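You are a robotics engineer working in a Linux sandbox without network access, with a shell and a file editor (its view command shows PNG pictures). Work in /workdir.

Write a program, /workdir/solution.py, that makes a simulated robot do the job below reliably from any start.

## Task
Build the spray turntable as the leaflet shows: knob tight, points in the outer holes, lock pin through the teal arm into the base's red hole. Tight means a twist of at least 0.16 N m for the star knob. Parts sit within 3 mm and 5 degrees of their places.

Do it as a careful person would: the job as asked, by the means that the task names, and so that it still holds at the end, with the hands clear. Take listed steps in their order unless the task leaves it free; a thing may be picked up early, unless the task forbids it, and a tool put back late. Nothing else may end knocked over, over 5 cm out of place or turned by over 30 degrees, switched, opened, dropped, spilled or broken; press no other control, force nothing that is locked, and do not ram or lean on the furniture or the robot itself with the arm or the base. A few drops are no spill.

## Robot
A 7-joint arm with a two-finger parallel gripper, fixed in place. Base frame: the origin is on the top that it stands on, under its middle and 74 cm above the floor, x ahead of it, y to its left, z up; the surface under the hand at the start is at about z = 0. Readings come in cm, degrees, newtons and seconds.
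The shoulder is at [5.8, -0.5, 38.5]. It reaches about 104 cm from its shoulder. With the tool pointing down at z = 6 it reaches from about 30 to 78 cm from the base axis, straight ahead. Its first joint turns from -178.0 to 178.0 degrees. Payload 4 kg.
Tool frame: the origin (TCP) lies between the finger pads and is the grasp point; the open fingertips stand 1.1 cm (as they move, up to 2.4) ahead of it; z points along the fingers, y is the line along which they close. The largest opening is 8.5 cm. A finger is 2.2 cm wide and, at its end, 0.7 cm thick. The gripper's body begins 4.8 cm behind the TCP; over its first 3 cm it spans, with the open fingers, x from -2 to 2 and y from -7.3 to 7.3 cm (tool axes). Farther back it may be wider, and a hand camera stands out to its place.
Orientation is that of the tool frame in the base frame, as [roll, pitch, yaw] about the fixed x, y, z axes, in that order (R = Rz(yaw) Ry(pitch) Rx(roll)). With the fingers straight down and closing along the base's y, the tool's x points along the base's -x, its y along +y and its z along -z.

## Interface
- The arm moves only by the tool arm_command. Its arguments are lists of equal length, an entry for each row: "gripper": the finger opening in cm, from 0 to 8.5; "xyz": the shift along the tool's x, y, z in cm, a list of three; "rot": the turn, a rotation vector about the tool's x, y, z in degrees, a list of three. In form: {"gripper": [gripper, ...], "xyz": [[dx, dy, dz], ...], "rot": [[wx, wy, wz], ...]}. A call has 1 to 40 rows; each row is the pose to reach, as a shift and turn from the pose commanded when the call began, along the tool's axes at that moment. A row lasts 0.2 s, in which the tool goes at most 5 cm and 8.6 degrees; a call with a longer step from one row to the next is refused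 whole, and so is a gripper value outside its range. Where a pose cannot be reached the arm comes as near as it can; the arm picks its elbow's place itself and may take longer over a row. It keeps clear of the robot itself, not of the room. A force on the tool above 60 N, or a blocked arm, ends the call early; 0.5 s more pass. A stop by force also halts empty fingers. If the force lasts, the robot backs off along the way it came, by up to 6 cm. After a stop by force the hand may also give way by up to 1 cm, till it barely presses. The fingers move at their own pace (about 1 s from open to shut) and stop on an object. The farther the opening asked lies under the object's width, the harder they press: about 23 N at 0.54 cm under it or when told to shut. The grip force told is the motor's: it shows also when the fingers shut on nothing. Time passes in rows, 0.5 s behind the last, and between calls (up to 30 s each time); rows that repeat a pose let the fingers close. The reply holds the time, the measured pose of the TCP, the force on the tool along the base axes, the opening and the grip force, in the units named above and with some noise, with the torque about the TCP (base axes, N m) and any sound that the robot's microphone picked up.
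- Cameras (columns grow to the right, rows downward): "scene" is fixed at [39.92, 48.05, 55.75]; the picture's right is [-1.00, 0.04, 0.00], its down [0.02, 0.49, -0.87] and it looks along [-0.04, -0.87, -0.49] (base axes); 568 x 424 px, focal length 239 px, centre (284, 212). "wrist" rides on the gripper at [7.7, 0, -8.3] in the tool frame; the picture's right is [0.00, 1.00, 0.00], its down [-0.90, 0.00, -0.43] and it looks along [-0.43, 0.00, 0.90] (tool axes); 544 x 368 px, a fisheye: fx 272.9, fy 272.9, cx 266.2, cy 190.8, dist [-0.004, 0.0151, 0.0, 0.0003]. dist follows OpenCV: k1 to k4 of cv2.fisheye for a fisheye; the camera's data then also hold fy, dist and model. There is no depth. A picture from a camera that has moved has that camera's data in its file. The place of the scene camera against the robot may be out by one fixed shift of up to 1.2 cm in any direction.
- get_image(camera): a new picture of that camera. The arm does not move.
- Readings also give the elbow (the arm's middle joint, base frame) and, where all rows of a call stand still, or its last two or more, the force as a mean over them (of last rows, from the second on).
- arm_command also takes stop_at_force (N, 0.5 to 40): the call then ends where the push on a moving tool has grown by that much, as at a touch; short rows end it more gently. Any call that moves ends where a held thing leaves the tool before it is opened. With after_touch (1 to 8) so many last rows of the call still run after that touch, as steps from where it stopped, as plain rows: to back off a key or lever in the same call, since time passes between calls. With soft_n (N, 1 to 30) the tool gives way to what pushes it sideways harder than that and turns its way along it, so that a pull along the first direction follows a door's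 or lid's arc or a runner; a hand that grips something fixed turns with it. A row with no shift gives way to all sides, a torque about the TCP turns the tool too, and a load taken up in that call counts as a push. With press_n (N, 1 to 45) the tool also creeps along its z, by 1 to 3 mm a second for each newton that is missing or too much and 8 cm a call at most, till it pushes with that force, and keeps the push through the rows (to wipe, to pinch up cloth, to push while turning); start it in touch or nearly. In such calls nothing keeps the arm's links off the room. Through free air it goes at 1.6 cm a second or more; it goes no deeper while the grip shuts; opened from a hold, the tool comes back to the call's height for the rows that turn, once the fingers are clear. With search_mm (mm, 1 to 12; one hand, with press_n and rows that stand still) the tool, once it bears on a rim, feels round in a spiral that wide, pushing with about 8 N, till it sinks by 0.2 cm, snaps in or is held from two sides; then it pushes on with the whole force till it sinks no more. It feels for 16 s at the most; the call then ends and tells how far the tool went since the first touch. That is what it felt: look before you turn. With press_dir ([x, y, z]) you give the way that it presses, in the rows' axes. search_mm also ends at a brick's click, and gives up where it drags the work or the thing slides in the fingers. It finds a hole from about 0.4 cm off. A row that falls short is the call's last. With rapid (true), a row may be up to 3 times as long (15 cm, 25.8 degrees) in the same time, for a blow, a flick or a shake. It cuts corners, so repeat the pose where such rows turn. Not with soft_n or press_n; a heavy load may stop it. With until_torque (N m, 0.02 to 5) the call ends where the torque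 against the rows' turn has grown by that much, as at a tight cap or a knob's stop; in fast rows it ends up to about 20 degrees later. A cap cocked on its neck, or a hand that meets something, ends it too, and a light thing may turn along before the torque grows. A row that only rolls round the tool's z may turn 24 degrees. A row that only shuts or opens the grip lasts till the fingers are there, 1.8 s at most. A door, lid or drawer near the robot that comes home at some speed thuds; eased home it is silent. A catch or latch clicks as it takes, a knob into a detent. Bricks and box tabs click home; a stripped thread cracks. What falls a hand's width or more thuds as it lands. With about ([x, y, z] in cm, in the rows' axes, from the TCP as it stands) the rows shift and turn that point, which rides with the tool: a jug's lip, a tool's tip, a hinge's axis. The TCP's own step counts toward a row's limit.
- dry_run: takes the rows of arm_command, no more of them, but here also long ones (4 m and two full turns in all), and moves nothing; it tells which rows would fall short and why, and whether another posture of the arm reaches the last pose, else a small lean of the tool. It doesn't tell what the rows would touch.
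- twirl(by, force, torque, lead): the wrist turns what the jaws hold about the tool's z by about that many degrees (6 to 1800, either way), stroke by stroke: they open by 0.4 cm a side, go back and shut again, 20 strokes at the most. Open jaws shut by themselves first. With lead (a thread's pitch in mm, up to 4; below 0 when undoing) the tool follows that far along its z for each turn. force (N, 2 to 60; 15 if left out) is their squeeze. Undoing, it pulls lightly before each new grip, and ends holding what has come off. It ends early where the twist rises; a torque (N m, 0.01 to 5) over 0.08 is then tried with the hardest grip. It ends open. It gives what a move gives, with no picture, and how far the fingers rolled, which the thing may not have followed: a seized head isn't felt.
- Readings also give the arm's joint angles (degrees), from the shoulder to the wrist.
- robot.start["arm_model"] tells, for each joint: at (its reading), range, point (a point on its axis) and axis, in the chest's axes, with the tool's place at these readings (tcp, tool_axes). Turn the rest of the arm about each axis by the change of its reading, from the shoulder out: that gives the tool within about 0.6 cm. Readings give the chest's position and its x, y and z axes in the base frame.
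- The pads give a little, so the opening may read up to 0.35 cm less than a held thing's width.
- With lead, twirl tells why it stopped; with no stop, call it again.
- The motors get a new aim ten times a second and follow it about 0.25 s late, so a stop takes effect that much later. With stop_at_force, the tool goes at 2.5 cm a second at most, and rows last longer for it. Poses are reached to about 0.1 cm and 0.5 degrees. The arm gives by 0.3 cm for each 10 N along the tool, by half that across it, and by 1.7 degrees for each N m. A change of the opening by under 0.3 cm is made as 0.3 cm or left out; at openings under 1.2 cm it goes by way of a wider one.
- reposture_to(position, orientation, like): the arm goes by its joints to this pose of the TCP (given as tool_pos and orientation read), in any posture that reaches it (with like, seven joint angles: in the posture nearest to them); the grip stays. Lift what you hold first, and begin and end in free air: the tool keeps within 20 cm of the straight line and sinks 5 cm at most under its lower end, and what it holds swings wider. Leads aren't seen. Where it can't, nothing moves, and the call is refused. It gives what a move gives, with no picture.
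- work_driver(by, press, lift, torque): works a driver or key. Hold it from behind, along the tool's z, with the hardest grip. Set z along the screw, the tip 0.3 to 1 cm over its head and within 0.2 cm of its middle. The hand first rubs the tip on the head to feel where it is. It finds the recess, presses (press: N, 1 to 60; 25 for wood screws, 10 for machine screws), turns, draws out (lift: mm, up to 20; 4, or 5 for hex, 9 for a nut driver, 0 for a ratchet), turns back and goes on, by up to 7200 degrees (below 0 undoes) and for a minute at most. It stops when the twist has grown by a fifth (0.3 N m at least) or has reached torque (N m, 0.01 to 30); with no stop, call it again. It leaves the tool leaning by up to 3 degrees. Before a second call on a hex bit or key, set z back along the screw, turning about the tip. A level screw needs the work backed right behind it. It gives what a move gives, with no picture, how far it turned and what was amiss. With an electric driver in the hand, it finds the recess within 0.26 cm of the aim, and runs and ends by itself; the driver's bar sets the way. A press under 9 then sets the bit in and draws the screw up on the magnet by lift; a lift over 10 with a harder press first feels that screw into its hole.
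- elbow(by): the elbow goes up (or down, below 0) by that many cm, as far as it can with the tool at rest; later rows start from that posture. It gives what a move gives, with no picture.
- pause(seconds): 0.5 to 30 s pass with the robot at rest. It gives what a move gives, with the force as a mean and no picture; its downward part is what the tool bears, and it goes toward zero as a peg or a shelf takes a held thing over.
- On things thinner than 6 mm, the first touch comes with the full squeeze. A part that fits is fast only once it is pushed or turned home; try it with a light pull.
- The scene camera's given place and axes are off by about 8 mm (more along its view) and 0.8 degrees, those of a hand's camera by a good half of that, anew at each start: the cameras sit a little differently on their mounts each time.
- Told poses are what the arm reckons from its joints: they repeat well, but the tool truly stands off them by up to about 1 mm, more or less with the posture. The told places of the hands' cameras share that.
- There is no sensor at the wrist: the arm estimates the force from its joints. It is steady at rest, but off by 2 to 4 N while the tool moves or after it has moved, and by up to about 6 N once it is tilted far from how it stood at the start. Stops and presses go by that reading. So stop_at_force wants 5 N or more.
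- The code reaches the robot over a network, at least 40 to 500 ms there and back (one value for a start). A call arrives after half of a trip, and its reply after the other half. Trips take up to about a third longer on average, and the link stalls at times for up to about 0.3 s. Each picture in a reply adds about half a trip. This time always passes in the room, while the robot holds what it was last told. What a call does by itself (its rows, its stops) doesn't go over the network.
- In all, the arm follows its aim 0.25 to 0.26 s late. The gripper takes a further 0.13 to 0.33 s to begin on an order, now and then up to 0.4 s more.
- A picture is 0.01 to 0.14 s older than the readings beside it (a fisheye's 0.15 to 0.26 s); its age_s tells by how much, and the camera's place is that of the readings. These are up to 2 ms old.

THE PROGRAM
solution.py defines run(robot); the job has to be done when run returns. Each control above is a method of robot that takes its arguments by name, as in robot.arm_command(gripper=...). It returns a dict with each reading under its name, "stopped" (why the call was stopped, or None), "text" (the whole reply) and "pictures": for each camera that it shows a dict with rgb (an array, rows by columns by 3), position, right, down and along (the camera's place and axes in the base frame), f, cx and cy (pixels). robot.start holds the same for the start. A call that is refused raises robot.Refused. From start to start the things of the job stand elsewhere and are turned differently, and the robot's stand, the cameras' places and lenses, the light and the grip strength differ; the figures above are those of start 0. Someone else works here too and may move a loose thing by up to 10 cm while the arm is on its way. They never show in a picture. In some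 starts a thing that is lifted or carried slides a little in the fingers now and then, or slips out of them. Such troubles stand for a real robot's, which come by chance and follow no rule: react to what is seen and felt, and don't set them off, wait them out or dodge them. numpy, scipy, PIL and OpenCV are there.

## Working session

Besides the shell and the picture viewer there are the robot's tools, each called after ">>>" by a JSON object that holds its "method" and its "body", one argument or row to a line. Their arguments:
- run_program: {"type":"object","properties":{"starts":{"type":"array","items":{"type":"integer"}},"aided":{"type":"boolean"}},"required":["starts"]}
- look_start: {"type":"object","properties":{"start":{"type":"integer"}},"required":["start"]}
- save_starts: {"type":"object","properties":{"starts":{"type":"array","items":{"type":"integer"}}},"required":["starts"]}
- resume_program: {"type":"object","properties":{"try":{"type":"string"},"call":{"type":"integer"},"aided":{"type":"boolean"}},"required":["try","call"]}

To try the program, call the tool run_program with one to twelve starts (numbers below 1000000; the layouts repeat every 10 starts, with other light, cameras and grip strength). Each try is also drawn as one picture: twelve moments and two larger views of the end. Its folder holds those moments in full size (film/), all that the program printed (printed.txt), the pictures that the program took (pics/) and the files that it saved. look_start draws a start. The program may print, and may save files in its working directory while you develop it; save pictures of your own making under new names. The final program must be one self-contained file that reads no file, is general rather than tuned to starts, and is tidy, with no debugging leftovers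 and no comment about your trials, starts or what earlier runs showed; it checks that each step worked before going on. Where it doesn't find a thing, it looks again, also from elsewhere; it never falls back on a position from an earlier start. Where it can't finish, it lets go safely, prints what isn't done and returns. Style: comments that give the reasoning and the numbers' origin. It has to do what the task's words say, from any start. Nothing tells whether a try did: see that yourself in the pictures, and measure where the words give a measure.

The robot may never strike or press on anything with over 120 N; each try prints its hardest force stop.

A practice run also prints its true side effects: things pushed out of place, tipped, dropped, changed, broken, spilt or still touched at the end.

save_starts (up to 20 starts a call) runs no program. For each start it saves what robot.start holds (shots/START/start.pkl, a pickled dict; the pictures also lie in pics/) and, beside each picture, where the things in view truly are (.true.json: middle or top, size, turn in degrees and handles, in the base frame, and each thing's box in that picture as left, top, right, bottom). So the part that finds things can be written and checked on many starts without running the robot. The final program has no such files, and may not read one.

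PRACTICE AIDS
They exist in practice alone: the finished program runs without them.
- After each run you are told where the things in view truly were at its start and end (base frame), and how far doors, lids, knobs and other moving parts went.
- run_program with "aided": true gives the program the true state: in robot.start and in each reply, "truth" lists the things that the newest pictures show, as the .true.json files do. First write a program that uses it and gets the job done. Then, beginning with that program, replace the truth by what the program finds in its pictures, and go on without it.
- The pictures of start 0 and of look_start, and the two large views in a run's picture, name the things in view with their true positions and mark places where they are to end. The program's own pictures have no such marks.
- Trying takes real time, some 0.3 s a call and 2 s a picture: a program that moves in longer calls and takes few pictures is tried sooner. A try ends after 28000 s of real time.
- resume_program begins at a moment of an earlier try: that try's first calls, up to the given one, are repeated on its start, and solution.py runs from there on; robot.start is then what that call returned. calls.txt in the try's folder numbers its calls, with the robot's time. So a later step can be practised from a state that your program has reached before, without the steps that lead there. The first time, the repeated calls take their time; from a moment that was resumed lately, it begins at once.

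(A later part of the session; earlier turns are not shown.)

```bash
cd /workdir && cat src/c_ways.py src/d_arm.py
```

```text
# ---------------------------------------------------------------------------------------------
# Ways for the hand.

SHOULDER = np.array([6.0, 0.0, 38.5])
UPPER_ARM, FOREARM, WRIST = 42.08, 31.43, 30.95   # from the robot's arm model
CARRY = 9.5                                       # clears the stud and all loose things by over 1 cm
CORNERS = np.array(list(itertools.product((-1, 1), repeat=3)))
SPARE = 1.3                                       # the jaws open this much wider than the part


def bearing(points):
    return np.degrees(np.arctan2(points[..., 1], points[..., 0] - SHOULDER[0]))


def posture(hands):
    """The seven joint angles, roughly, with the elbow straight up."""
    wrist = hands[..., :3] + WRIST * axes(hands)[..., 2]
    span = np.linalg.norm(wrist - SHOULDER, axis=-1)

    def corner(a, b, opposite):
        return np.degrees(np.arccos(np.clip((a ** 2 + b ** 2 - opposite ** 2) / (2 * a * b), -1, 1)))

    swing = bearing(wrist)
    roll = wrap(hands[..., 3] - swing)
    shoulder = np.degrees(np.arccos((wrist[..., 2] - SHOULDER[2]) / span)) - corner(UPPER_ARM, span, FOREARM)
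    elbow = 180 - corner(UPPER_ARM, FOREARM, span)
    bend = 180 - shoulder - elbow - hands[..., 4] * np.cos(np.radians(roll))
    return np.stack([swing, shoulder, 0 * span, elbow, 0 * span, bend, roll], -1)


def strain(hands, slack=0):
    """A cost that favours an upright hand and joints in mid range; infinite near their ends."""
    swing, _, _, elbow, _, bend, roll = np.moveaxis(np.abs(posture(hands)), -1, 0)
    fine = (elbow > 24 - 4 * slack) & (elbow < 142.5 + slack) & (bend < 110 + 2 * slack) & (roll < 150 + 3 * slack) & (swing < 170)
    cost = np.abs(hands[..., 4]) + hands[..., 4] ** 2 / 50 + roll ** 2 / 1000
    return np.where(fine, cost + np.maximum(34 - elbow, 0) + np.maximum(elbow - 137, 0), np.inf)


def sweep(way, step=3.0):
    """Poses along a list of waypoints. They swing about the first joint, so the wrist never
    winds up. A step of 3 cm and 7 degrees is well within what a row may do."""
    way = np.array(way)
    side = bearing(way)
    polar = np.stack([apart(way, SHOULDER), side, way[:, 2], wrap(way[:, 3] - side), way[:, 4]], 1)
    rows = [polar[:1]]
    for a, b in zip(polar, polar[1:]):
        out, swing, rise, roll, lean = b - a
        length = np.linalg.norm([out, rise, np.radians(swing) * max(a[0], b[0])])
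        count = int(max(length / step, np.hypot(swing + roll, lean) / 7)) + 1
        rows.append(np.linspace(a, b, count + 1)[1:])
    out, side, z, roll, lean = np.vstack(rows).T
    return np.column_stack([SHOULDER[:2] + out[:, None] * level(side)[:, :2], z, side + roll, lean])


def at_height(pose, z):
    return np.array([*pose[:2], z, *pose[3:]])


# Above the palm: the camera's housing, the wrist and the module on it.
CAMERA_SKIN = box_skin(box(3.8, 10.5, -2.2, 2.2, 7, 12), 2.5)
WRIST_SKIN = np.vstack([CAMERA_SKIN, box_skin(drum(4.7, 14, 35), 2.5), box_skin(drum(5, 14, 24, x=4), 2.5)])


@functools.lru_cache
def hand_skin(opening):
    return np.vstack([finger_model(opening).skin, WRIST_SKIN])


def load_skin(thing, hold):
    return to_world(hold, thing.model.skin)


def whole_skin(opening, thing, hold):
    return hand_skin(opening) if hold is None else np.vstack([hand_skin(opening), load_skin(thing, hold)])


class Seat:
    """A part's place: at this height, so far along the thing that takes it, turned so against it
    (None: any way). The part's lower end enters at the mouth; it may fall the last drop cm."""

    def __init__(self, anchor, height, mouth, drop=0.0, along=0.0, turn=None):
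        self.anchor, self.height, self.mouth = anchor, height, mouth
        self.drop, self.along, self.turn = drop, along, turn

    def pose(self, heading):
        """The seated part's pose, as near to this heading as it may be."""
        pose = at_height(moved(self.anchor.pose, self.along), self.height)
        if self.turn is None:
            pose[3:] = heading, 0
        else:
            pose[3] += self.turn
            pose = pose if abs(wrap(pose[3] - heading)) <= 90 else flipped(pose)
        return pose

    def poses(self):
        headings = range(0, 360, 15) if self.turn is None else self.anchor.pose[3] + self.turn + np.array([0, 180])
        return np.array([self.pose(heading) for heading in headings])


class Bench:
    """All things of the work place, as far as they are known, and the ways between them."""

    def __init__(self):
        self.things = [Thing(STAND, np.zeros(5))]

    def add(self, model):
        self.things.append(Thing(model))
        return self.things[-1]

    def known(self, *but):
        return [thing for thing in self.things if thing.pose is not None and thing not in but]

    def gaps(self, hands, skin, but=None):
        """For each pose, the skin's distance from the table and from each box, up to 2 cm."""
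        points = to_world(hands, skin)
        gaps = [np.minimum(points[..., 2].min(1), 2)]
        for thing in self.known(but):
            for b in thing.model.boxes:
                corners = to_world(thing.pose, b[:3] + b[3:6] * CORNERS)
                low, high = corners.min(0) - 2, corners.max(0) + 2
                which, k = np.nonzero((points[..., 2] < high[2]) & (points[..., 0] > low[0]) & (points[..., 0] < high[0])
                                      & (points[..., 1] > low[1]) & (points[..., 1] < high[1]))
                gap = np.full(len(hands), 2.0)
                np.minimum.at(gap, which, box_distance(b, to_local(thing.pose, points[which, k])))
                gaps.append(gap - 0.5 * (thing.model is STAND))
        return np.stack(gaps, 1)

    def passable(self, way, opening, thing, hold, margin):
        """The hand and its load keep the margin all the way, unless the way ends nearer than that."""
        hands = sweep(way, 1.5)
        if np.isinf(strain(hands[2:], 1)).any():
            return False
        for skin in [hand_skin(opening)] + ([] if hold is None else [load_skin(thing, hold)]):
            gaps = self.gaps(hands, skin, thing)
            ends = gaps[[0, -1]].min(0)
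            # The boxes have no holes, so a peg that ends in one passes deeper on its way.
            if (gaps < np.minimum(ends - 0.05 - (ends < -0.05), margin)).any():
                return False
        return True

    def way_up(self, hand, opening, thing, hold):
        """From low down to carrying height; from under the stand's plate it leads sideways first."""
        lowest = to_world(hand, whole_skin(opening, thing, hold))[:, 2].min()
        top = moved(hand, up=max(CARRY - lowest, 0))
        ways = [[hand, top]]
        if hold is not None and lowest < 0.5:
            ways += [[hand, moved(hand, up=0.5), moved(hand, *shift, 0.5), moved(top, *shift)]
                     for length in (3, 6, 9, 12) for shift in length * level(np.arange(0, 360, 45))[:, :2]]
        return next((way for way in ways if self.passable(way, opening, thing, hold, 0.6)), None)

    def routes(self, start, goal, opening, thing, hold, hub):
        """Lists of waypoints from start to goal, the lowest first, if need be by way of the hub.
        The last but one is above the goal, at carrying height."""
        out = self.way_up(start, opening, thing, hold)
        back = out and self.way_up(goal, opening, thing, hold)
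        if not back:
            return
        a, b = out[-1], back[-1]
        middle = [np.array([*hub[:2], max(a[2], b[2]), bearing(hub), lean]) for lean in (a[4], b[4])]
        for rise in (0, 3, 8, 16):
            for vias in ([], [np.array([*a[:3], *b[3:]])], [np.array([*b[:3], *a[3:]])], middle):
                way = [a] + [moved(pose, up=rise) for pose in (a, *vias, b)] + [b]
                if self.passable(way, opening, None if hold is None else thing, hold, 1.3):
                    yield out[:-1] + way + back[-2::-1]

    def grips(self, thing):
        """The grips that have room, the best first, as (hand, hold)."""
        model, pose = thing.model, thing.pose
        lying, bar = abs(pose[4]) > 45, model in BARS
        poses = [pose, flipped(pose)] if abs(pose[4]) > 3 or bar else [moved(pose, turn=a) for a in range(0, 360, model.period or 15)]
        # An arm is best gripped just clear of its notch, with the camera over its bore. It still
        # stays level when it is gripped 13 cm from its middle.
        offsets = [(x, (abs(x) - 4) * 7 + 4 * max(-x, 0)) for x in (4, 6, 8, 10.5, 13, -4, -6, -8, -10.5, -13)]
        options = []
        for pose, lean in itertools.product(poses, range(-40, 86 if lying else 46, 5)):
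            # A leaning pad reaches lowest with one corner, so the part goes towards that corner.
            aside = -0.45 * np.clip(lean / 20, -1, 1)
            for (offset, cost), share, shift in itertools.product(
                    offsets if bar else [(0, 0)], (1, 0.65, 0.35, 0.12), {aside, aside * (not lying)}):
                spot = np.array([shift, 0, model.bite * share - tip_reach(model.width), 0, pose[4] - lean])
                hand = hand_for(moved(pose, -offset), spot)
                if share * model.bite > 0.08 and -50 < -spot[4] < 86 or lying and abs(lean) < 30:
                    options.append((cost + 60 * (1 - share) + lying * spot[4] ** 2 / 50, hand, hold_of(hand, pose)))
        costs, hands, holds = map(np.array, zip(*options))
        costs += np.maximum(strain(hands), strain(hands + [0, 0, 7, 0, 0]))
        if bar:
            costs[thing.distance(to_world(hands, CAMERA_SKIN)).min(1) < 0.4] = np.inf
        order = [k for k in np.argsort(costs) if np.isfinite(costs[k])]
        for batch in np.array_split(order, len(order) // 150 + 1):
            if len(batch):
                tight = self.tightness(hands[batch], model, thing)
                for k in batch[np.argsort(costs[batch] + tight)][:np.isfinite(tight).sum()]:
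                    yield hands[k], holds[k]

    def tightness(self, hands, model, but):
        """A cost for want of room beside the jaws, open and shut; infinite where they would touch."""
        skin = np.vstack([hand_skin(model.width), hand_skin(model.width + SPARE)])
        fine = self.gaps(hands, skin, but).min(1) > 0.07
        cost = np.full(len(hands), np.inf)
        if fine.any():
            # Raised a little, the fingertips no longer count what lies just under them.
            cost[fine] = 25 * np.maximum(0.8 - self.gaps(hands[fine] + [0, 0, 0.5, 0, 0], skin, but).min(1), 0)
        return cost

    def landings(self, thing, hold, seats):
        """Where the hand can let go of its load, the best first, as (hand, seat, the load's fall)."""
        options = [(hand_for(moved(pose, up=fall), hold), seat, fall) for seat in seats for pose in seat.poses()
                   for fall in np.arange(0, seat.drop + 0.01, 0.15)]
        hands = np.array([option[0] for option in options])
        costs = strain(hands) + [30 * option[2] for option in options]
        fine = np.isfinite(costs)
        if fine.any():
            costs[fine] += self.tightness(hands[fine], thing.model, thing)
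        return [options[k] for k in np.argsort(costs) if np.isfinite(costs[k])]


# ---------------------------------------------------------------------------------------------
# The robot.

class Arm:
    def __init__(self, robot):
        self.robot, self.reading, self.jaws = robot, robot.start, 8.5

    @property
    def tool(self):
        return Rotation.from_euler("xyz", self.reading["orientation"], degrees=True)

    @property
    def pose(self):
        return pose_of(self.reading["tool_pos"], self.tool.as_matrix() @ AS_TOOL)

    @property
    def opening(self):
        return self.reading["opening"]

    def call(self, control, **arguments):
        try:
            self.reading = control(**arguments)
        except self.robot.Refused as refusal:
            raise Setback(f"the robot refused a move ({refusal})") from None
        return self.reading["stopped"]

    def rows(self, hands):
        back = self.tool.inv()
        turns = back * Rotation.from_matrix(axes(hands) @ AS_TOOL)
        return {"gripper": [self.jaws] * len(hands),
                "xyz": back.apply(hands[:, :3] - self.reading["tool_pos"]).tolist(),
                "rot": turns.as_rotvec(degrees=True).tolist()}

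    def reaches(self, way):
        hands = sweep([self.pose, *way])
        hands = hands[np.linspace(0, len(hands) - 1, min(len(hands), 40)).round().astype(int)]
        try:
            return "would fall short" not in self.robot.dry_run(**self.rows(hands))["text"]
        except self.robot.Refused:
            return False

    def move(self, *way, touch=None):
        """Go along the waypoints. With touch, go slowly, stop at that force and tell whether it came."""
        hands = sweep([self.pose, *way], 0.5 if touch else 3.0)[1:]
        # Two rows at rest let the arm, which follows 0.25 s late, arrive before it is read.
        hands = np.vstack([hands, hands[-1], hands[-1]])
        for part in np.array_split(hands, len(hands) // (30 if touch else 14) + 1):
            stop = self.call(self.robot.arm_command, **self.rows(part), **({"stop_at_force": touch} if touch else {}))
            if stop and touch and "force" in stop:
                return True
            if stop:
                raise Setback(stop)
            if np.linalg.norm(self.pose[:3] - part[-1, :3]) > 1.5:
                raise Setback("the arm fell short of its way")
            if not touch:
                self.keep_elbow_up()
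        return False

    def keep_elbow_up(self):
        """Left to itself, the elbow drifts sideways as the hand turns, and could meet the wall."""
        if abs((self.reading["elbow"] - SHOULDER) @ level(posture(self.pose)[0] + 90)) > 7:
            self.call(self.robot.elbow, by=30)

    def contorted(self):
        """Whether the wrist has flipped over, which halves its useful range."""
        return np.abs(wrap(self.reading["joint angles"] - posture(self.pose))).max() > 90

    def reposture(self, hand):
        """Go to a pose in free air, with the elbow straight up."""
        orientation = Rotation.from_matrix(axes(hand) @ AS_TOOL).as_euler("xyz", degrees=True)
        stop = self.call(self.robot.reposture_to, position=hand[:3].tolist(), orientation=orientation.tolist(),
                         like=posture(hand).tolist())
        if stop:
            raise Setback(stop)

    def set_jaws(self, opening):
        self.jaws = opening
        self.call(self.robot.arm_command, gripper=[opening], xyz=[[0, 0, 0]], rot=[[0, 0, 0]])

    def feel_in(self, force):
        """Press down and feel round for the hole."""
        still = [[0, 0, 0]] * 5
        self.call(self.robot.arm_command, gripper=[self.jaws] * 5, xyz=still, rot=still, press_n=force,
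                  search_mm=3, press_dir=self.tool.inv().apply(-UP).tolist())

    def twist(self, angle, torque, pitch):
        """Screw on what is between the jaws; tell whether the torque was reached."""
        stop = self.call(self.robot.twirl, by=angle, force=15, torque=torque, lead=pitch) or ""
        if "nothing" in stop:
            raise Setback(stop)
        return "torque asked for" in stop

    def picture(self, camera="wrist"):
        return self.robot.get_image(camera=camera)["pictures"][camera]
```

```bash
cd /workdir && head -c 28000 src/e_job.py
```

```text
# ---------------------------------------------------------------------------------------------
# The job.

ATTEMPTS = 7
SURE = 1.15       # likeness plus share of the outline; things in plain view reach 1.3 to 2
TOUCH = 7         # N; the force reading is off by up to 4 N while the arm moves
TWIST = 0.3       # N m; well over the 0.16 asked, as the wrist only estimates it
PITCH = 1.25      # mm, of the M8 stud
STROKE = 120      # of the wrist on the knob; longer strokes swing the elbow far out
KNOB_TIGHT = CROSS_TOP + 0.45 + KNOB_DROP
KNOB_SET = KNOB_TIGHT + 0.85   # where it meets the thread, six turns higher


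class Job:
    def __init__(self, robot):
        self.arm, self.bench = Arm(robot), Bench()
        self.base = self.bench.add(BASE)
        # Large and plain things come first: they carry the small ones, and can't be taken for them.
        for model in (BOARD, BLOCK, TEAL, WOOD, KNOB, PIN, POINT, POINT, POINT, POINT, NYLON, RACE, RACE, CAGE):
            self.bench.add(model)
        self.leaflet = self.bench.add(LEAFLET)
        self.board, self.block, self.teal, self.wood, self.knob = self.bench.things[2:7]
        self.mount = np.zeros(6)
        self.load = None               # the thing in the hand
        self.grasp = self.hold = None  # its pose there: as it was gripped, and as last seen
        self.source = None             # the place that it came from
        self.unchecked = None          # (thing, seat): it left the hand there, and is yet to be seen
        self.mistakes = collections.deque(maxlen=2)   # the last finds, as (model, pose), that were of no use

        # Seat heights follow from the hub's and the parts' thicknesses. A ring falls the last
        # bit, since the fingertips reach below it.
        self.lock_hole = Seat(self.teal, CROSS_TOP + 1.0, CROSS_TOP, 0.6, RED_HOLE)
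        holes = [Seat(arm, CROSS_TOP + 0.6, CROSS_TOP, 0.8, side * OUTER_HOLE)
                 for arm in (self.teal, self.wood) for side in (1, -1)]

        def fitting(model, *seats):
            return functools.partial(self.install, model, seats)

        self.steps = {
            "lower bearing race": fitting(RACE, Seat(self.base, HUB_TOP + 0.2, STUD_TOP, 1.2)),
            "roller cage": fitting(CAGE, Seat(self.base, HUB_TOP + 0.65, STUD_TOP, 1.2)),
            "upper bearing race": fitting(RACE, Seat(self.base, HUB_TOP + 1.1, STUD_TOP, 1.2)),
            "teal arm": fitting(TEAL, Seat(self.base, CROSS_TOP - 0.9, STUD_TOP, turn=0)),
            "wooden arm": fitting(WOOD, Seat(self.teal, CROSS_TOP - 0.9, STUD_TOP, turn=90)),
            "nylon washer": fitting(NYLON, Seat(self.base, CROSS_TOP + 0.2, STUD_TOP, 0.45)),
            "star knob": fitting(KNOB, Seat(self.base, KNOB_SET, STUD_TOP)),
            "tightening the knob": self.tighten,
            "lock pin": fitting(PIN, self.lock_hole),
            **{f"painting point {k}": fitting(POINT, *holes) for k in (1, 2, 3, 4)}}
        self.done = {}

    def all(self, model):
        return [thing for thing in self.bench.things if thing.model is model]

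    def fitted(self):
        return [thing for thing in self.bench.things if thing.seat]

    def covers(self, thing):
        return [other for other in self.fitted() + [self.base] if other is not thing]

    def home(self, turn=0.0):
        """From here the hand camera sees the whole work place, and the hand clears the leaflet."""
        return np.array([*self.base.pose[:2], 35, bearing(self.base.pose) + turn, 10])

    # Looking ---------------------------------------------------------------------------------

    def view(self, picture, opening):
        view = View(picture, self.mount)
        view.hide(view.hand, finger_model(opening).boxes)
        view.hide(np.zeros(5), STAND.boxes[1:])
        return view

    def look(self):
        """A picture of the hand camera. The load is measured in it, then blanked out."""
        view = self.view(self.arm.picture(), self.arm.opening)
        if self.load:
            self.check_grip()
            self.measure_hold(view)
            view.hide(self.load.pose, self.load.model.boxes)
        return view

    def find_base(self):
        """The fixed camera shows the base roughly; if the arm is in its way, the arm looks too."""
        pictures = [self.arm.robot.start["pictures"]["scene"]]
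        for side in (0, 60, -60, None):
            found = [pair for picture in pictures
                     for pair in search(BASE, [View(picture)], (30, 0), 70, self.bench.known())]
            likely, self.base.pose = max(found, key=lambda pair: pair[0], default=(0, None))
            if likely > 0.62:
                return
            self.base.pose = None
            if side is not None:
                self.arm.reposture(np.array([*(SHOULDER + 38 * level(side))[:2], 40, side, 10]))
                pictures = [self.arm.picture("scene"), self.arm.picture()]
        raise Setback("the turntable's base is nowhere to be seen")

    def begin(self):
        """Calibrate the hand camera above the base, and find all things in the same pictures."""
        self.arm.move(at_height(self.arm.pose, max(self.arm.pose[2], 36)))
        self.find_base()
        self.arm.reposture(self.home())
        for shift in (0, 25, -25):
            pictures, openings = [], []
            for turn, opening in ((0, 8.5), (60, 5.5), (-60, 2.4)):
                self.arm.set_jaws(opening)
                self.arm.move(self.home(turn + shift))
                pictures.append(self.arm.picture())
                openings.append(self.arm.opening)
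            views = [View(picture) for picture in pictures]
            found = search(BASE, views, self.base.pose, 14, [])
            self.base.pose = found[0][1] if found else self.base.pose
            self.mount, share = calibrate(views, openings, self.base.pose)
            if share > 0.75:
                return self.take_stock(list(map(self.view, pictures, openings)))
        raise Setback("the hand camera doesn't show the fingertips clearly")

    def survey(self, attempt=0):
        """Look all round from above; later attempts look from other places."""
        if not self.travel([self.home()]) or self.arm.contorted():
            self.arm.reposture(self.home())
        spot = moved(self.home(), *((0, 0), (-6, 0), (0, 12), (0, -12))[attempt % 4])
        views = []
        for turn in (0, 60, -60):
            self.travel([moved(spot, turn=turn + (0, 25, -25)[attempt % 3]), self.home(turn)])
            views.append(self.look())
        self.take_stock(views)
        return views

    def take_stock(self, views):
        pose, share = find_leaflet(views, self.base.pose)
        if self.leaflet.pose is None or share > 0.75:
            self.leaflet.pose = pose
        for view in views:
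            view.hide(self.leaflet.pose, LEAFLET.boxes[:-1], 0)
        self.track_turntable(views, 14)
        loose = [thing for thing in self.bench.things[2:-1] if not thing.seat and thing is not self.load]
        # What the load hides is taken to be still there.
        loose = [thing for thing in loose
                 if thing.pose is None or any(view.pixels(thing.pose[:3])[2] for view in views)]
        for thing in loose:
            thing.lose()
        for thing in loose:
            areas = [(self.base.pose, 70)]
            if thing.model in RINGS and self.board.pose is not None:
                areas.insert(0, (self.board.pose, 8))
            for middle, radius in areas:
                merit, pose = self.locate(thing, views, middle, radius, thing.last_seen)
                if merit > SURE:
                    thing.pose = pose
                    break
            if thing.pose is None and not thing.model.width:
                thing.pose = thing.last_seen

    def hover_over(self, place, height, turns=(0, 60, -60, 120, -120)):
        """Leaning by 10 degrees, the camera has the spot under the fingers in mid picture."""
        return self.travel(np.array([*place[:2], height, bearing(place) + turn, lean])
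                           for lean in (10, 30, -10) for turn in turns)

    def seek(self, thing):
        """Look for a missing part from closer by: first where it was, then all round the base."""
        self.mistakes.clear()
        holder = self.board if thing.model in RINGS else self.block
        places = [thing.last_seen, holder.pose, self.base.pose]
        places += [moved(self.base.pose, *shift[:2]) for shift in 27 * level(np.arange(0, 360, 45))]
        best = (0, None)
        for place in places:
            if place is not None and best[0] < SURE + 0.2 and self.hover_over(place, 18):
                view = self.look()
                view.hide(self.leaflet.pose, LEAFLET.boxes[:-1], 0)
                best = max(best, self.locate(thing, [view], place, 22), key=lambda option: option[0])
        if best[0] < SURE:
            raise Setback(f"no loose {thing.model.name} is to be seen")
        thing.pose = best[1]

    def locate(self, thing, views, middle, radius, last=None, model=None):
        """The best pose for a loose thing in this area, with its merit: likeness plus share."""
        model, others = model or thing.model, self.bench.known(thing)
        seeds = [pose for likely, pose in search(model, views, middle, radius, others)[:4] if likely > 0.25]
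        barred = [pose for kind, pose in self.mistakes if kind is model]
        barred += [other.pose for other in others if other.model is model]
        best = (0, None)
        for seed in seeds + ([] if last is None else [last]):
            pose, share = measure(model, seed, views, [other for other in others if other.model in (BLOCK, BASE)])
            # From afar an upright point can pass for one that lies, so that needs more proof.
            merit = likeness(model, pose[None], views)[0] + share - 0.1 * (abs(pose[4]) > 45) * (1 + (pose[2] > 2))
            if merit > best[0] and all(np.linalg.norm(pose[:3] - other[:3]) > 1.2 for other in barred):
                best = merit, pose
        return best

    def track_turntable(self, views, radius=0):
        """Update the base, the cross, which turns freely, and all that is built in."""
        starts, covers = [self.base.pose], self.fitted()
        if radius:
            found = [pose for _, pose in search(BASE, views, self.base.pose, radius, [])]
            # The teal arm hides the red hole; then the base's heading is known from before.
            starts = starts + [np.append(pose[:3], starts[0][3:]) for pose in found] if self.teal.seat else found + starts
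        # A load can hide the base. With under a quarter of its rim in view, the last measure stands.
        if sum(len(view.outline(BASE, self.base.pose, covers)[0]) for view in views) > 30:
            pose, share = best_fit(BASE, starts, views, (0.4, 0.4, 0, 0 if self.teal.seat else 5, 0), covers)
            if share < 0.45:
                raise Setback("the base is not where it was")
            self.base.pose = pose
        if self.teal.seat:
            middle = at_height(self.base.pose, self.teal.pose[2])
            poses = np.array([moved(middle, turn=turn) for turn in range(-90, 90, 2)])
            scores = likeness(TEAL, poses, views)
            if scores.max() > 0.2:
                self.teal.pose = fit(TEAL, poses[scores.argmax()], views, (0.1, 0.1, 0, 3, 0), self.covers(self.teal))[0]
        for model in (RACE, CAGE, WOOD, NYLON, KNOB, PIN, POINT):
            for thing in self.all(model):
                if thing.seat:
                    thing.pose = thing.seat.pose(thing.pose[3])

    def track(self, seat, view):
        """Measure anew the thing that has this seat."""
        anchor = seat.anchor
        if seat.along:
            starts = [moved(anchor.pose, turn=turn) for turn in (0, 1.5, -1.5, 3, -3)]
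            pose, share = best_fit(anchor.model, starts, [view], (0.15, 0.15, 0, 2, 0), self.covers(anchor))
            if share < 0.4:
                raise Setback("the cross is not where it was")
            anchor.pose = pose
        elif anchor.model:
            self.track_turntable([view])

    def spot(self, thing):
        """Measure a loose thing from close by; tell how far it lies from where it was thought."""
        view, model, before = self.look(), thing.model, thing.pose
        merit, pose = self.locate(thing, [view], before, 12 if model in BARS else 3, before)
        rivals = [self.locate(thing, [view], pose, 0.5, pose, other)[0] for other in RINGS
                  if merit and model in RINGS and other is not model]
        if merit < SURE or max(rivals, default=0) > merit + 0.15:
            if model not in BARS:
                self.mistakes.append((model, before))
            thing.lose()
            raise Setback(f"a close look shows no {model.name} where it was")
        if model not in BARS and abs(pose[4]) < 3:
            period = model.period or 1e-9
            pose[3] -= period * round((pose[3] - before[3]) / period)
        thing.pose = pose if abs(wrap(pose[3] - before[3])) <= 90 else flipped(pose)
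        if apart(pose, before) > 2:
            raise Setback(f"the {model.name} lies {apart(pose, before):.0f} cm from where it was")
        change = np.abs(wrap(thing.pose - before))
        return max(apart(pose, before), change[2], change[3:].max() / 8)

    def measure_hold(self, view):
        """The pads fix the load sideways, but it can slide and pivot between them."""
        model, pose = self.load.model, carried(view.hand, self.grasp)
        turn = 1 * (model in BARS)
        near, share = fit(model, pose, [view], (0.15, 0.1, 0.08, turn, 1.5))
        if share < 0.8:
            starts = [polish(model, pose, [view], (0.3, 0, 0.3, 0, 5))[1]]
            starts += [moved(pose, ahead, up=up) for ahead, up in ((0.4, 0), (-0.4, 0), (0, -0.4))]
            starts += [carried(moved(view.hand, lean=lean), self.grasp) for lean in (3, -3)]
            slid, slid_share = best_fit(model, starts, [view], (0.4, 0.1, 0.4, turn, 8))
            # Rounded edges leave the distance in doubt, so only a slide across the picture counts.
            shift = view.project(to_world(slid, model.skin)) - view.project(to_world(pose, model.skin))
            if slid_share > share + 0.15 and np.abs(shift).max() > 4:
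                near, share, self.grasp = slid, slid_share, hold_of(view.hand, slid)
        self.load.pose, self.hold = near, hold_of(view.hand, near)
        return share

    def sits(self, thing, views):
        """Whether the pictures show the part in its seat."""
        model, place = thing.model, thing.seat.pose(thing.pose[3])
        if model is KNOB:
            place = polish(model, place, views, (0, 0, 0, 12, 0))[1]
        pose, share = fit(model, place, views, (0.1, 0.1, 0.3, 3 * bool(model.period), 0), self.covers(thing))
        return (share > 0.55 and share + likeness(model, pose[None], views)[0] > SURE
                and np.all(np.abs(pose - place)[:4] < [0.4, 0.4, 0.33, 10]))

    def confirm(self, thing):
        """See that the part is in its seat, if need be from other sides too."""
        for turns in (None, (60, 120), (-60, -120), (0,)):
            if not turns or self.hover_over(thing.pose, 16, turns):
                view = self.look()
                self.track(thing.seat, view)
                if self.sits(thing, [view]):
                    return True
        return False

    # Handling --------------------------------------------------------------------------------

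    def skin(self):
        return whole_skin(self.load.model.width, self.load, self.hold) if self.load else hand_skin(self.arm.jaws)

    def routes(self, start, goal, thing=None):
        if self.load:
            return self.bench.routes(start, goal, self.load.model.width, self.load, self.hold, self.home())
        opening = thing.model.width + SPARE if thing else self.arm.jaws
        return self.bench.routes(start, goal, opening, thing, None, self.home())

    def travel(self, hands):
        """Go to the first of these poses that has room and can be reached; tell whether there was one."""
        skin = self.skin()
        for hand in hands:
            if self.bench.gaps(hand[None], skin, self.load).min() > 0.7:
                for way in itertools.islice(self.routes(self.arm.pose, hand), 3):
                    if self.arm.reaches(way):
                        self.arm.move(*way)
                        return True
        return False

    def lower(self, hand, force=TOUCH):
        """Go down gently; tell how far above the pose a touch ended that."""
        self.arm.move(hand, touch=force)
        return self.arm.pose[2] - hand[2]

    def rise(self):
        opening = self.load.model.width if self.load else self.arm.jaws
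        way = self.bench.way_up(self.arm.pose, opening, self.load, self.hold if self.load else None)
        self.arm.move(*(way or [moved(self.arm.pose, up=6)]))

    def make_room(self):
        """Where the cross would hit the leaflet, nudge that back, by well under the 5 cm allowed."""
        leaflet = self.leaflet.pose
        cross = np.vstack([to_local(leaflet, to_world(moved(self.base.pose, up=CROSS_TOP - 0.9, turn=turn), TEAL.skin))
                           for turn in (0, 90)])
        gap = np.min(cross[:, 0] - SHEET[0] * cross[:, 2] / SHEET[2], where=np.abs(cross[:, 1]) < 22, initial=9)
        if gap > 0.8:
            return
        self.arm.set_jaws(2.4)
        # Fingertips 3 cm over the table meet the sheet when the TCP is 0.4 cm behind its lower edge.
        if self.travel(moved(leaflet, 3.5, up=5.4, turn=turn) for turn in (0, 180)):
            start = self.arm.pose
            self.arm.move(start - [*(3.9 + min(2 - gap, 3.2)) * level(leaflet[3]), 0, 0], touch=20)
            self.arm.move(start)
            self.survey()

    def deliveries(self, thing, hand, hold, seats):
        """Ways on which a thing, so held, gets to one of the seats, as (way, seat, fall)."""
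        for landing, seat, fall in self.bench.landings(thing, hold, seats)[:10]:
            ways = self.bench.routes(hand, landing, thing.model.width, thing, hold, self.home())
            for way in itertools.islice(ways, 3):
                yield way, seat, fall

    def plan(self, thing, seats):
        """A way to a grip from which the thing can be taken to one of the seats, and its hold."""
        tried = collections.Counter()
        for hand, hold in self.bench.grips(thing):
            # Grips that hold the thing alike land alike: a few of each kind are enough.
            kind = tuple(hold.round(1))
            tried[kind] += 1
            if tried[kind] > 3 or not self.bench.landings(thing, hold, seats):
                tried[kind] += 3
                continue
            way = next((way for way in itertools.islice(self.routes(self.arm.pose, hand, thing), 3)
                        if self.arm.reaches(way)), None)
            if way and any(self.arm.reaches(way + onward) for onward, _, _ in self.deliveries(thing, hand, hold, seats)):
                return way, hold
            if len(tried) > 200:
                break
        self.mistakes.append((thing.model, thing.pose))
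        thing.lose()
        raise Setback(f"there is no way to take the {thing.model.name} to its place")

    def pick(self, thing, seats):
        model = thing.model
        for _ in range(3):
            way, hold = self.plan(thing, seats)
            thing.pose = carried(way[-1], hold)
            self.arm.jaws = model.width + SPARE
            self.arm.move(*way[:-1])
            if self.spot(thing) < 0.6:
                break
        # The last looks come when the fingertips are just above the thing.
        rise = 0.8 + model.bite + (model.width / 2 if abs(thing.pose[4]) > 45 else model.skin[:, 2].max())
        for _ in range(3):
            self.arm.move(moved(hand_for(thing.pose, hold), up=rise))
            if self.spot(thing) < 0.3:
                break
        else:
            raise Setback(f"the {model.name} is not found twice in the same place")
        grip = hand_for(thing.pose, hold)
        self.arm.move(moved(grip, up=rise))
        if self.lower(grip, 10) > 0.25:
            raise Setback(f"the fingers met something beside the {model.name}")
        self.arm.set_jaws(0)
        width = self.arm.opening
        if abs(width - model.width) > (0.2 if model in RINGS else 0.5):
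            self.arm.set_jaws(min(max(model.width, width) + SPARE, 8.5))
            raise Setback(f"the jaws shut to {width:.1f} cm, which is not the {model.name}'s width")
        self.load, self.source = thing, Seat(Thing(None, thing.pose), thing.pose[2], 4.0, 0.3, turn=0)
        self.grasp = self.hold = hold_of(self.arm.pose, thing.pose) * [1, 0, 1, 0, 1]

    def check_grip(self):
        if self.arm.opening < self.load.model.width - 0.9:
            thing, self.load = self.load, None
            thing.pose = carried(self.arm.pose, self.hold)
            thing.lose()
            raise Setback(f"the {thing.model.name} has left the fingers")

    def deliver(self, seats):
        """Carry the load over one of the seats, put it in and let go."""
        thing = self.load
        for _ in range(5):
            way, seat, fall = next((option for option in self.deliveries(thing, self.arm.pose, self.hold, seats)
                                    if self.arm.reaches(option[0])), (None, None, None))
            if way is None:
                raise Setback(f"there is no way to the {thing.model.name}'s place with this grip")
            self.arm.move(*way[:-1])
            self.unchecked = thing, seat
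            hand = self.line_up(seat, carried(way[-1], self.hold)[3], fall)
            if hand is not None:
                above = self.arm.pose[2]
                self.arm.move(at_height(hand, above - 1.5 * bool(seat.along)))
                if (self.lock if seat is self.lock_hole else self.insert)(hand):
                    return self.let_go()
                self.arm.move(at_height(self.arm.pose, above))
                self.look()
        raise Setback(f"the {thing.model.name} doesn't go in")

    def line_up(self, seat, heading, fall):
        """Bring the load just over its seat. Returns the hand's pose for letting go, or None if
        the load has slid so far that the way has to be planned anew."""
        planned = self.hold
        # From lower down a peg would hide its hole.
        hover = seat.mouth + (2.2 if seat.along else 0.7) - self.load.model.skin[:, 2].min()
        for round_ in range(4):
            # The load and its seat are measured in one picture, so that the arm's own errors cancel.
            self.track(seat, self.look())
            above, hand = (hand_for(at_height(seat.pose(heading), z), self.hold) for z in (hover, seat.height + fall))
            if (np.abs(self.hold - planned) > [0.5, 1, 0.5, 9, 5]).any() or np.isinf(strain(hand, 1.5)):
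                return None
            if round_ and (np.abs(wrap(above - self.arm.pose)) < [0.15, 0.15, 0.9, 3, 3]).all():
                break
            self.arm.move(above)
        return hand

    def insert(self, hand):
        """Lower the load into its seat; tell whether it went all the way."""
        if self.lower(hand) < 0.25:
            return True
        self.arm.feel_in(8)
        return self.lower(at_height(self.arm.pose, hand[2])) < 0.25

    def lock(self, hand):
        """Put the pin through the teal arm, swing the cross with it and feel for the red hole."""
        through = hand[2] + DISC_TOP + 0.5 - (carried(hand, self.hold)[2] - PIN_DROP)
        if not self.insert(at_height(hand, through)):
            return False
        start, axis = at_height(self.arm.pose, through), self.base.pose
        pin, swung = carried(start, self.hold)[:3] - axis[:3], 0
        off = wrap(axis[3] - self.teal.pose[3])

        def swing(angle):
            return start + [*(Rotation.from_euler("z", angle, degrees=True).apply(pin) - pin), 0, 0]

        # The pin's tip finds the hole from 0.15 cm off, which is 1.6 degrees of the cross.
        for angle in off + 2.5 * np.array([0, 1, -1, 2, -2, 3, -3, 4, -4, 5, -5]):
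            self.arm.move(*map(swing, np.linspace(swung, angle, int(abs(angle - swung) / 8) + 2)), touch=12)
            for bar in (self.teal, self.wood):
                bar.pose = moved(bar.pose, turn=angle - swung)
            swung = angle
            if self.lower(at_height(self.arm.pose, hand[2])) < 0.4:
                return True
            self.arm.move(at_height(self.arm.pose, through))
        return False

    def let_go(self):
        thing, self.load = self.load, None
        thing.pose = carried(self.arm.pose, self.hold)
        self.arm.set_jaws(thing.model.width + SPARE - 0.3)
        self.arm.move(moved(self.arm.pose, up=max(4, CARRY + 2.5 - self.arm.pose[2])))

    def put_back(self):
        """Return the load to where it came from, or else set it down on a free spot of the table."""
        try:
            self.deliver([self.source])
        except Setback:
            if self.load:
                self.set_down()
        self.unchecked = None

    def set_down(self):
        self.rise()
        skin = self.skin()
        spots = [self.base.pose[:3] + distance * level(side) for distance in (16, 24, 32) for side in range(0, 360, 30)]
        hands = np.array([[*spot, bearing(spot) + turn, 0] for spot in spots for turn in (0, 45, -45, 90, -90)])
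        hands[:, 2] -= skin[:, 2].min()
        free = (self.bench.gaps(hands, skin, self.load)[:, 1:].min(1) > 1.5) & np.isfinite(strain(hands))
        if not self.travel(moved(hand, up=CARRY) for hand in hands[free]):
            raise Setback(f"there is no room to set the {self.load.model.name} down")
        self.lower(at_height(self.arm.pose, hands[0, 2]))
        self.let_go()

    # The steps -------------------------------------------------------------------------------

    def accept(self):
        """The part that left the hand at a seat, if it is seen to sit there."""
        (thing, seat), known = self.unchecked, self.unchecked[0].pose
        thing.seat, thing.pose = seat, seat.pose((thing.last_seen if known is None else known)[3])
        good = False
        try:
            good = self.confirm(thing)
            self.unchecked = None
        finally:
            if not good:
                thing.seat = None
                thing.lose()
        if not good:
            raise Setback(f"the {thing.model.name} is not seen in its place")
        return thing

    def install(self, model, seats):
        seats = [seat for seat in seats if all(thing.seat is not seat for thing in self.fitted())]
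        if not self.load and not self.unchecked:
            # A point that lies needs the most room to be put in, so it gets the first choice.
            thing = min((thing for thing in self.all(model) if not thing.seat), key=lambda thing: (
                np.inf if thing.pose is None else apart(thing.pose, self.base.pose) - abs(thing.pose[4])))
            if thing.pose is None:
                self.seek(thing)
            self.pick(thing, seats)
        if self.load:
            self.deliver(seats)
        return self.accept()

    def tighten(self):
        """Take the knob anew, squarely, and turn it until the twist rises."""
        knob = self.knob
        self.arm.jaws = KNOB.width + SPARE
        # This grip is deep enough for the knob's whole way down the thread.
        height = KNOB_TIGHT - KNOB.bite + tip_reach(KNOB.width)
        grip = np.array([*self.base.pose[:2], height, bearing(self.base.pose), 0])
        if not self.travel([moved(grip, up=4)]):
            raise Setback("there is no way to the knob")
        self.track_turntable([self.look()])
        grip[:2] = self.base.pose[:2]
        self.arm.move(moved(grip, up=4))
        if self.lower(grip, 10) > 0.25:
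            raise Setback("the fingers met something beside the knob")
        for _ in range(8 * 360 // STROKE):
            self.arm.move
```

```bash
cd /workdir && tail -c 2700 src/e_job.py; cat mk.sh; cat ed.py; cat lg.sh; cat tw.py; cat t19.py; cat dev/hook.py; ls runs | tail -12
```

```text
rack_turntable([self.look()])
        grip[:2] = self.base.pose[:2]
        self.arm.move(moved(grip, up=4))
        if self.lower(grip, 10) > 0.25:
            raise Setback("the fingers met something beside the knob")
        for _ in range(8 * 360 // STROKE):
            self.arm.move(moved(grip, turn=STROKE / 2))
            if self.arm.twist(STROKE, TWIST, PITCH):
                break
        else:
            raise Setback("the knob turns without getting tight")
        self.arm.move(moved(self.arm.pose, up=4.5))
        knob.seat = Seat(self.base, KNOB_TIGHT, STUD_TOP)
        if not self.confirm(knob):
            raise Setback("the knob is not down on the washer")
        return knob

    def recover(self, attempt):
        if self.load:
            try:
                self.check_grip()
            except Setback as trouble:
                print(f"  {trouble}")
        self.rise()
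        if self.load and attempt % 2:
            self.put_back()
        self.survey(attempt)

    def persist(self, name):
        for attempt in range(ATTEMPTS):
            try:
                if attempt:
                    self.recover(attempt - 1)
                self.done[name] = self.steps[name]()
                return
            except Setback as trouble:
                print(f"{name}: {trouble}")
        raise Setback(f"{name} failed {ATTEMPTS} times")

    def build(self):
        self.begin()
        self.make_room()
        for _ in range(2):
            for name in self.steps:
                if name not in self.done:
                    self.persist(name)
            # The pin and the points only stand in their holes: a last look shows that they still do.
            views = self.survey()
            for name, thing in list(self.done.items()):
                if thing.model in (PIN, POINT) and not (self.sits(thing, views) or self.confirm(thing)):
                    thing.seat = None
                    thing.lose()
                    del self.done[name]
            if len(self.done) == len(self.steps):
                return

    def withdraw(self):
        """End with an empty hand, clear of the work."""
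        if self.load:
            self.rise()
            self.put_back()
        if self.leaflet.pose is not None and self.arm.pose[2] < 30:
            self.rise()
            self.travel([self.home()])


def run(robot):
    job = Job(robot)
    for part in (job.build, job.withdraw):
        try:
            part()
        except Setback as trouble:
            print(f"Stopped: {trouble}.")
    left = [name for name in job.steps if name not in job.done]
    print("Not done: " + ", ".join(left) + "." if left else "The turntable is built.")
#!/bin/bash
cd /workdir
{ cat src/a_shapes.py; echo; echo; cat src/b_vision.py; echo; echo; cat src/c_ways.py src/d_arm.py src/e_job.py; } | cat -s | python -c "
import sys,re
s=sys.stdin.read()
s=re.sub(r'\n\n(?=(def |class |@functools|# -{20}))', '\n\n\n', s)
s=re.sub(r'(# [^\n]*)\n\n\n(def |class )', r'\1\n\n\2', s)
sys.stdout.write(s)" > /dev/null
{ cat src/a_shapes.py; echo; echo; cat src/b_vision.py; echo; echo; cat src/c_ways.py src/d_arm.py src/e_job.py; } > clean.py
if [ "$1" = final ]; then cp clean.py solution.py; else cat clean.py dev/hook.py > solution.py; fi
python -c "import ast;ast.parse(open('solution.py').read())" && wc -l solution.py
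def sub(f,a,b):
    s=open(f).read(); assert s.count(a)==1,(f,a,s.count(a)); open(f,'w').write(s.replace(a,b))
def method(f,name,new):
    """replace a whole method/function"""
    import re
    s=open(f).read(); m=re.search(r'^( *)def '+name+r'\(',s,re.M); assert m,name
    ind=len(m.group(1)); rest=s[m.end():]
    e=re.search(r'\n\n+(?= {0,%d}\S)'%ind,rest)
    end=m.end()+e.start() if e else len(s.rstrip('\n'))
    open(f,'w').write(s[:m.start()]+new.strip('\n')+s[end:])
A,B,C,D,J=[f'src/{n}.py' for n in ('a_shapes','b_vision','c_ways','d_arm','e_job')]
H='dev/hook.py'
#!/bin/bash
# lg.sh run 'from-regex' nlines
awk -v pat="$2" '$0~pat{p=1} p' runs/$1/log.txt | grep -v "^        " | grep -v "SETBACK in install" | awk '/  pic /{pic=$4; next} {if(pic){printf "p%s ",pic; pic=""} print}' | sed -e 's/np.float64//g; s/stopped in row/row/; s/the force on the tool changed by as much as was asked.*/TOUCH/; s/\([0-9]\.[0-9][0-9]\)[0-9]*/\1/g; s/  */ /g; s/painting //' | cut -c1-${4:-170} | head -${3:-60}
import pickle,glob,time,sys
for f in ('a_shapes','b_vision','c_ways','d_arm','e_job'): exec(open(f'src/{f}.py').read())
from mont import mont
np.set_printoptions(precision=2,suppress=True,linewidth=170)
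_s=open('tv.py').read(); exec(_s[_s.index('NAMES='):])
class _R:
    start={}; Refused=KeyError
def state(run,n):
    r=ld(f'runs/{run}/{n:03d}.pkl'); d=r['dev']; j=Job(_R()); j.mount=d['mount']; j.arm.reading={'opening':d['opening']}
    k=0
    for t,(name,p,seat) in zip(j.bench.things,d['things']):
        t.pose=p
        if seat: t.seat=Seat(j.base,p[2],8.1) if t.model not in (TEAL,WOOD) else Seat(j.base if t.model is TEAL else j.teal,5.4,8.1,turn=0 if t.model is TEAL else 90)
    j.hold=d['hold']; j.loadname=d['load']
    return j,j.view(r['pictures']['wrist'],d['opening']),truth(r.get('truth',[]))
# offline planner test on true layouts
import pickle,time,sys
exec(open('clean.py').read())
np.set_printoptions(precision=1,suppress=True,linewidth=170)
LY=pickle.load(open('v/layouts.pkl','rb'))
class R:
    start={}
    Refused=KeyError
class FA:
    jaws=5.
    def reaches(s,w): return True
for s in map(int,sys.argv[1:]):
    j=Job(R()); j.arm=FA()
    for n,p in LY[s][:]:
        if n!='stand':
            t=next(t for t in j.bench.things if t.model.name==n and t.pose is None); t.pose=p.copy()
    if s==2: j.leaflet.pose=np.array([11.1,44.8,0,7,0])
    j.arm.pose=j.home(); print('layout',s)
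    for name,f in j.steps.items():
        if not hasattr(f,'args'): continue
        model,seats=f.args
        t0=time.time(); seats=[x for x in seats if all(t.seat is not x for t in j.fitted())]
        t=min([t for t in j.all(model) if not t.seat],key=lambda t:apart(t.pose,j.base.pose)-abs(t.pose[4]))
        try: way,hold=j.plan(t,seats)
        except Setback: way=None
        if way is None: print('   FAIL',name,t.last_seen); t.seat=seats[0]; t.pose=t.seat.pose(0); continue
        w2,seat,fall=next(j.deliveries(t,way[-1],hold,seats))
        print('  %-18s'%name,'pick',way[-1],'hold',hold[[0,2,4]],'n',len(way),len(w2),'zmax %.0f'%max(w[2] for w in w2),'place',w2[-1],'fall %.2f'%fall,'%.1fs'%(time.time()-t0))
        t.seat=seat; t.pose=seat.pose(carried(w2[-1],hold)[3]); j.arm.pose=moved(w2[-1],up=6)
        if model is TEAL: t.pose[3]=j.base.pose[3]


# ---- development hook (not part of the final program) ----
import pickle, time, traceback
np.set_printoptions(precision=2, suppress=True, linewidth=200)
_NAMES={'turntable base':(BASE,-4.1),'lower cross arm':(TEAL,0),'upper cross arm':(WOOD,0),'bearing race':(RACE,0),'roller cage':(CAGE,0),'nylon washer':(NYLON,0),'star knob':(KNOB,.8),'lock pin':(PIN,2.7),'painting point':(POINT,-.7),'point block':(BLOCK,-1.2),'bearing board':(BOARD,-.8)}
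class _D: truth=[]; n=0; calls=0; job=None; t0=time.time(); f=None; t=0
def _log(*a):
    if _D.f is None: _D.f=open('log.txt','w',buffering=1)
    print('%4.0f c%d'%(_D.t,_D.calls),*a,file=_D.f)
def _err(model,pose):
    if pose is None: return 'none'
    c=[t for t in _D.truth if _NAMES.get(t['name'],[0])[0] is model]
    if not c: return str(pose)
    t=min(c,key=lambda t:np.linalg.norm(np.array(t['centre'])-pose[:3]))
    e=pose[:3]-_NAMES[t['name']][1]*axes(pose)[:,2]-t['centre']
    return f"{pose} err{e}"+(f" a{(pose[3]-t['yaw']+model.period/2)%model.period-model.period/2:.1f}" if model.period>60 else '')+f" tilt{t.get('tilt')}"
class _Robot:
    def __init__(s,r): s.r=r; s.start=r.start; s.Refused=r.Refused
    def __getattr__(s,name):
        def f(**kw):
            _D.calls+=1
            try: r=getattr(s.r,name)(**kw)
            except s.r.Refused as e: _log('REFUSED',name,e); raise
            _D.t=r.get('time_s',_D.t)
            if name=='get_image':
                _D.n+=1; _D.truth=r.get('truth',[]); j=_D.job
                r['dev']=dict(mount=j.mount,opening=j.arm.opening,load=j.load and j.load.model.name,hold=j.hold,things=[(t.model.name,t.pose,bool(t.seat)) for t in j.bench.things])
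                pickle.dump(r,open('%03d.pkl'%_D.n,'wb')); _log('  pic',_D.n)
            elif name=='dry_run':
                if 'short' in r['text']: _log('  dry',r['text'][:150])
            else:
                extra=[l[:170] for l in r['text'].split('\n') if not l.startswith(('hardest','stops so','time_s','tool_pos','orient','contact_f','moment','opening','finger_f','joint','elbow','chest','mean force'))]
                if extra or name!='arm_command' or 'stop_at_force' in kw or 'press_n' in kw:
                    _log('  ',name[:5],{k:v for k,v in kw.items() if k in('stop_at_force','press_n','by')},r['tool_pos'],'F',r['contact_force'],'o',r['opening'],np.round(r['joint angles']).astype(int),extra or '')
                _D.side=max(getattr(_D,'side',0),abs((r['elbow']-SHOULDER)@level(posture(pose_of(r['tool_pos'],Rotation.from_euler('xyz',r['orientation'],degrees=True).as_matrix()@AS_TOOL))[0]+90)))
            return r
        return f
def _wrap(cls,name,after):
    old=getattr(cls,name)
    def f(self,*a,**k):
        t=time.process_time()
        try: r=old(self,*a,**k)
        except Setback as e: _log('SETBACK in',name,e); raise
        _log(name,after(self,r,*a),'(%.0fs)'%(time.process_time()-t) if time.process_time()-t>2 else ''); return r
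    setattr(cls,name,f)
_wrap(Job,'take_stock',lambda s,r,*a:'mount %s\n'%s.mount+'\n'.join('        %s %s'%(t.model.name,_err(t.model,t.pose)) for t in s.bench.things[1:] if not t.seat))
_wrap(Job,'spot',lambda s,r,t:f'{t.model.name} {r:.2f} '+_err(t.model,t.pose))
_wrap(Job,'measure_hold',lambda s,r,v:f's{r:.2f} {s.hold} '+_err(s.load.model,s.load.pose))
_wrap(Job,'track',lambda s,r,seat,v:_err(seat.anchor.model,seat.anchor.pose) if seat.anchor.model else '')
_wrap(Job,'plan',lambda s,r,t,*a:f'{t.model.name} hand {r[0] and r[0][-1]} hold {r[1]} n{r[0] and len(r[0])}')
_wrap(Job,'pick',lambda s,r,*a:f'{s.hold} o{s.arm.opening}')
_wrap(Job,'insert',lambda s,r,hand:f'{r} {s.arm.pose-hand} hand {hand}')
_wrap(Job,'seek',lambda s,r,t:_err(t.model,t.pose))
_wrap(Job,'make_room',lambda s,r:f'{s.leaflet.pose}')
_wrap(Job,'confirm',lambda s,r,t:f'{t.model.name} {r} '+_err(t.model,t.pose))
_wrap(Job,'persist',lambda s,r,name:('=================== '+name+' elbow %.0f'%_D.side,setattr(_D,'side',0))[0])
_wrap(Job,'put_back',lambda s,r:'')
_wrap(Job,'sits',lambda s,r,t,v:f'{t.model.name} {r} share {_D.fit[1]:.2f} {_D.fit[0]-t.seat.pose(t.pose[3])}')
_fit=fit
def fit(*a,**k):
    _D.fit=_fit(*a,**k); return _D.fit
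_init=Job.__init__
def _init2(s,robot): _init(s,robot); _D.job=s
Job.__init__=_init2
_run=run
def run(robot):
    _run(_Robot(robot)); print('real %.0f'%(time.time()-_D.t0))
014_start48
014_start49
015_start50
015_start51
015_start52
015_start53
015_start54
015_start55
015_start56
015_start57
015_start58
015_start59
```

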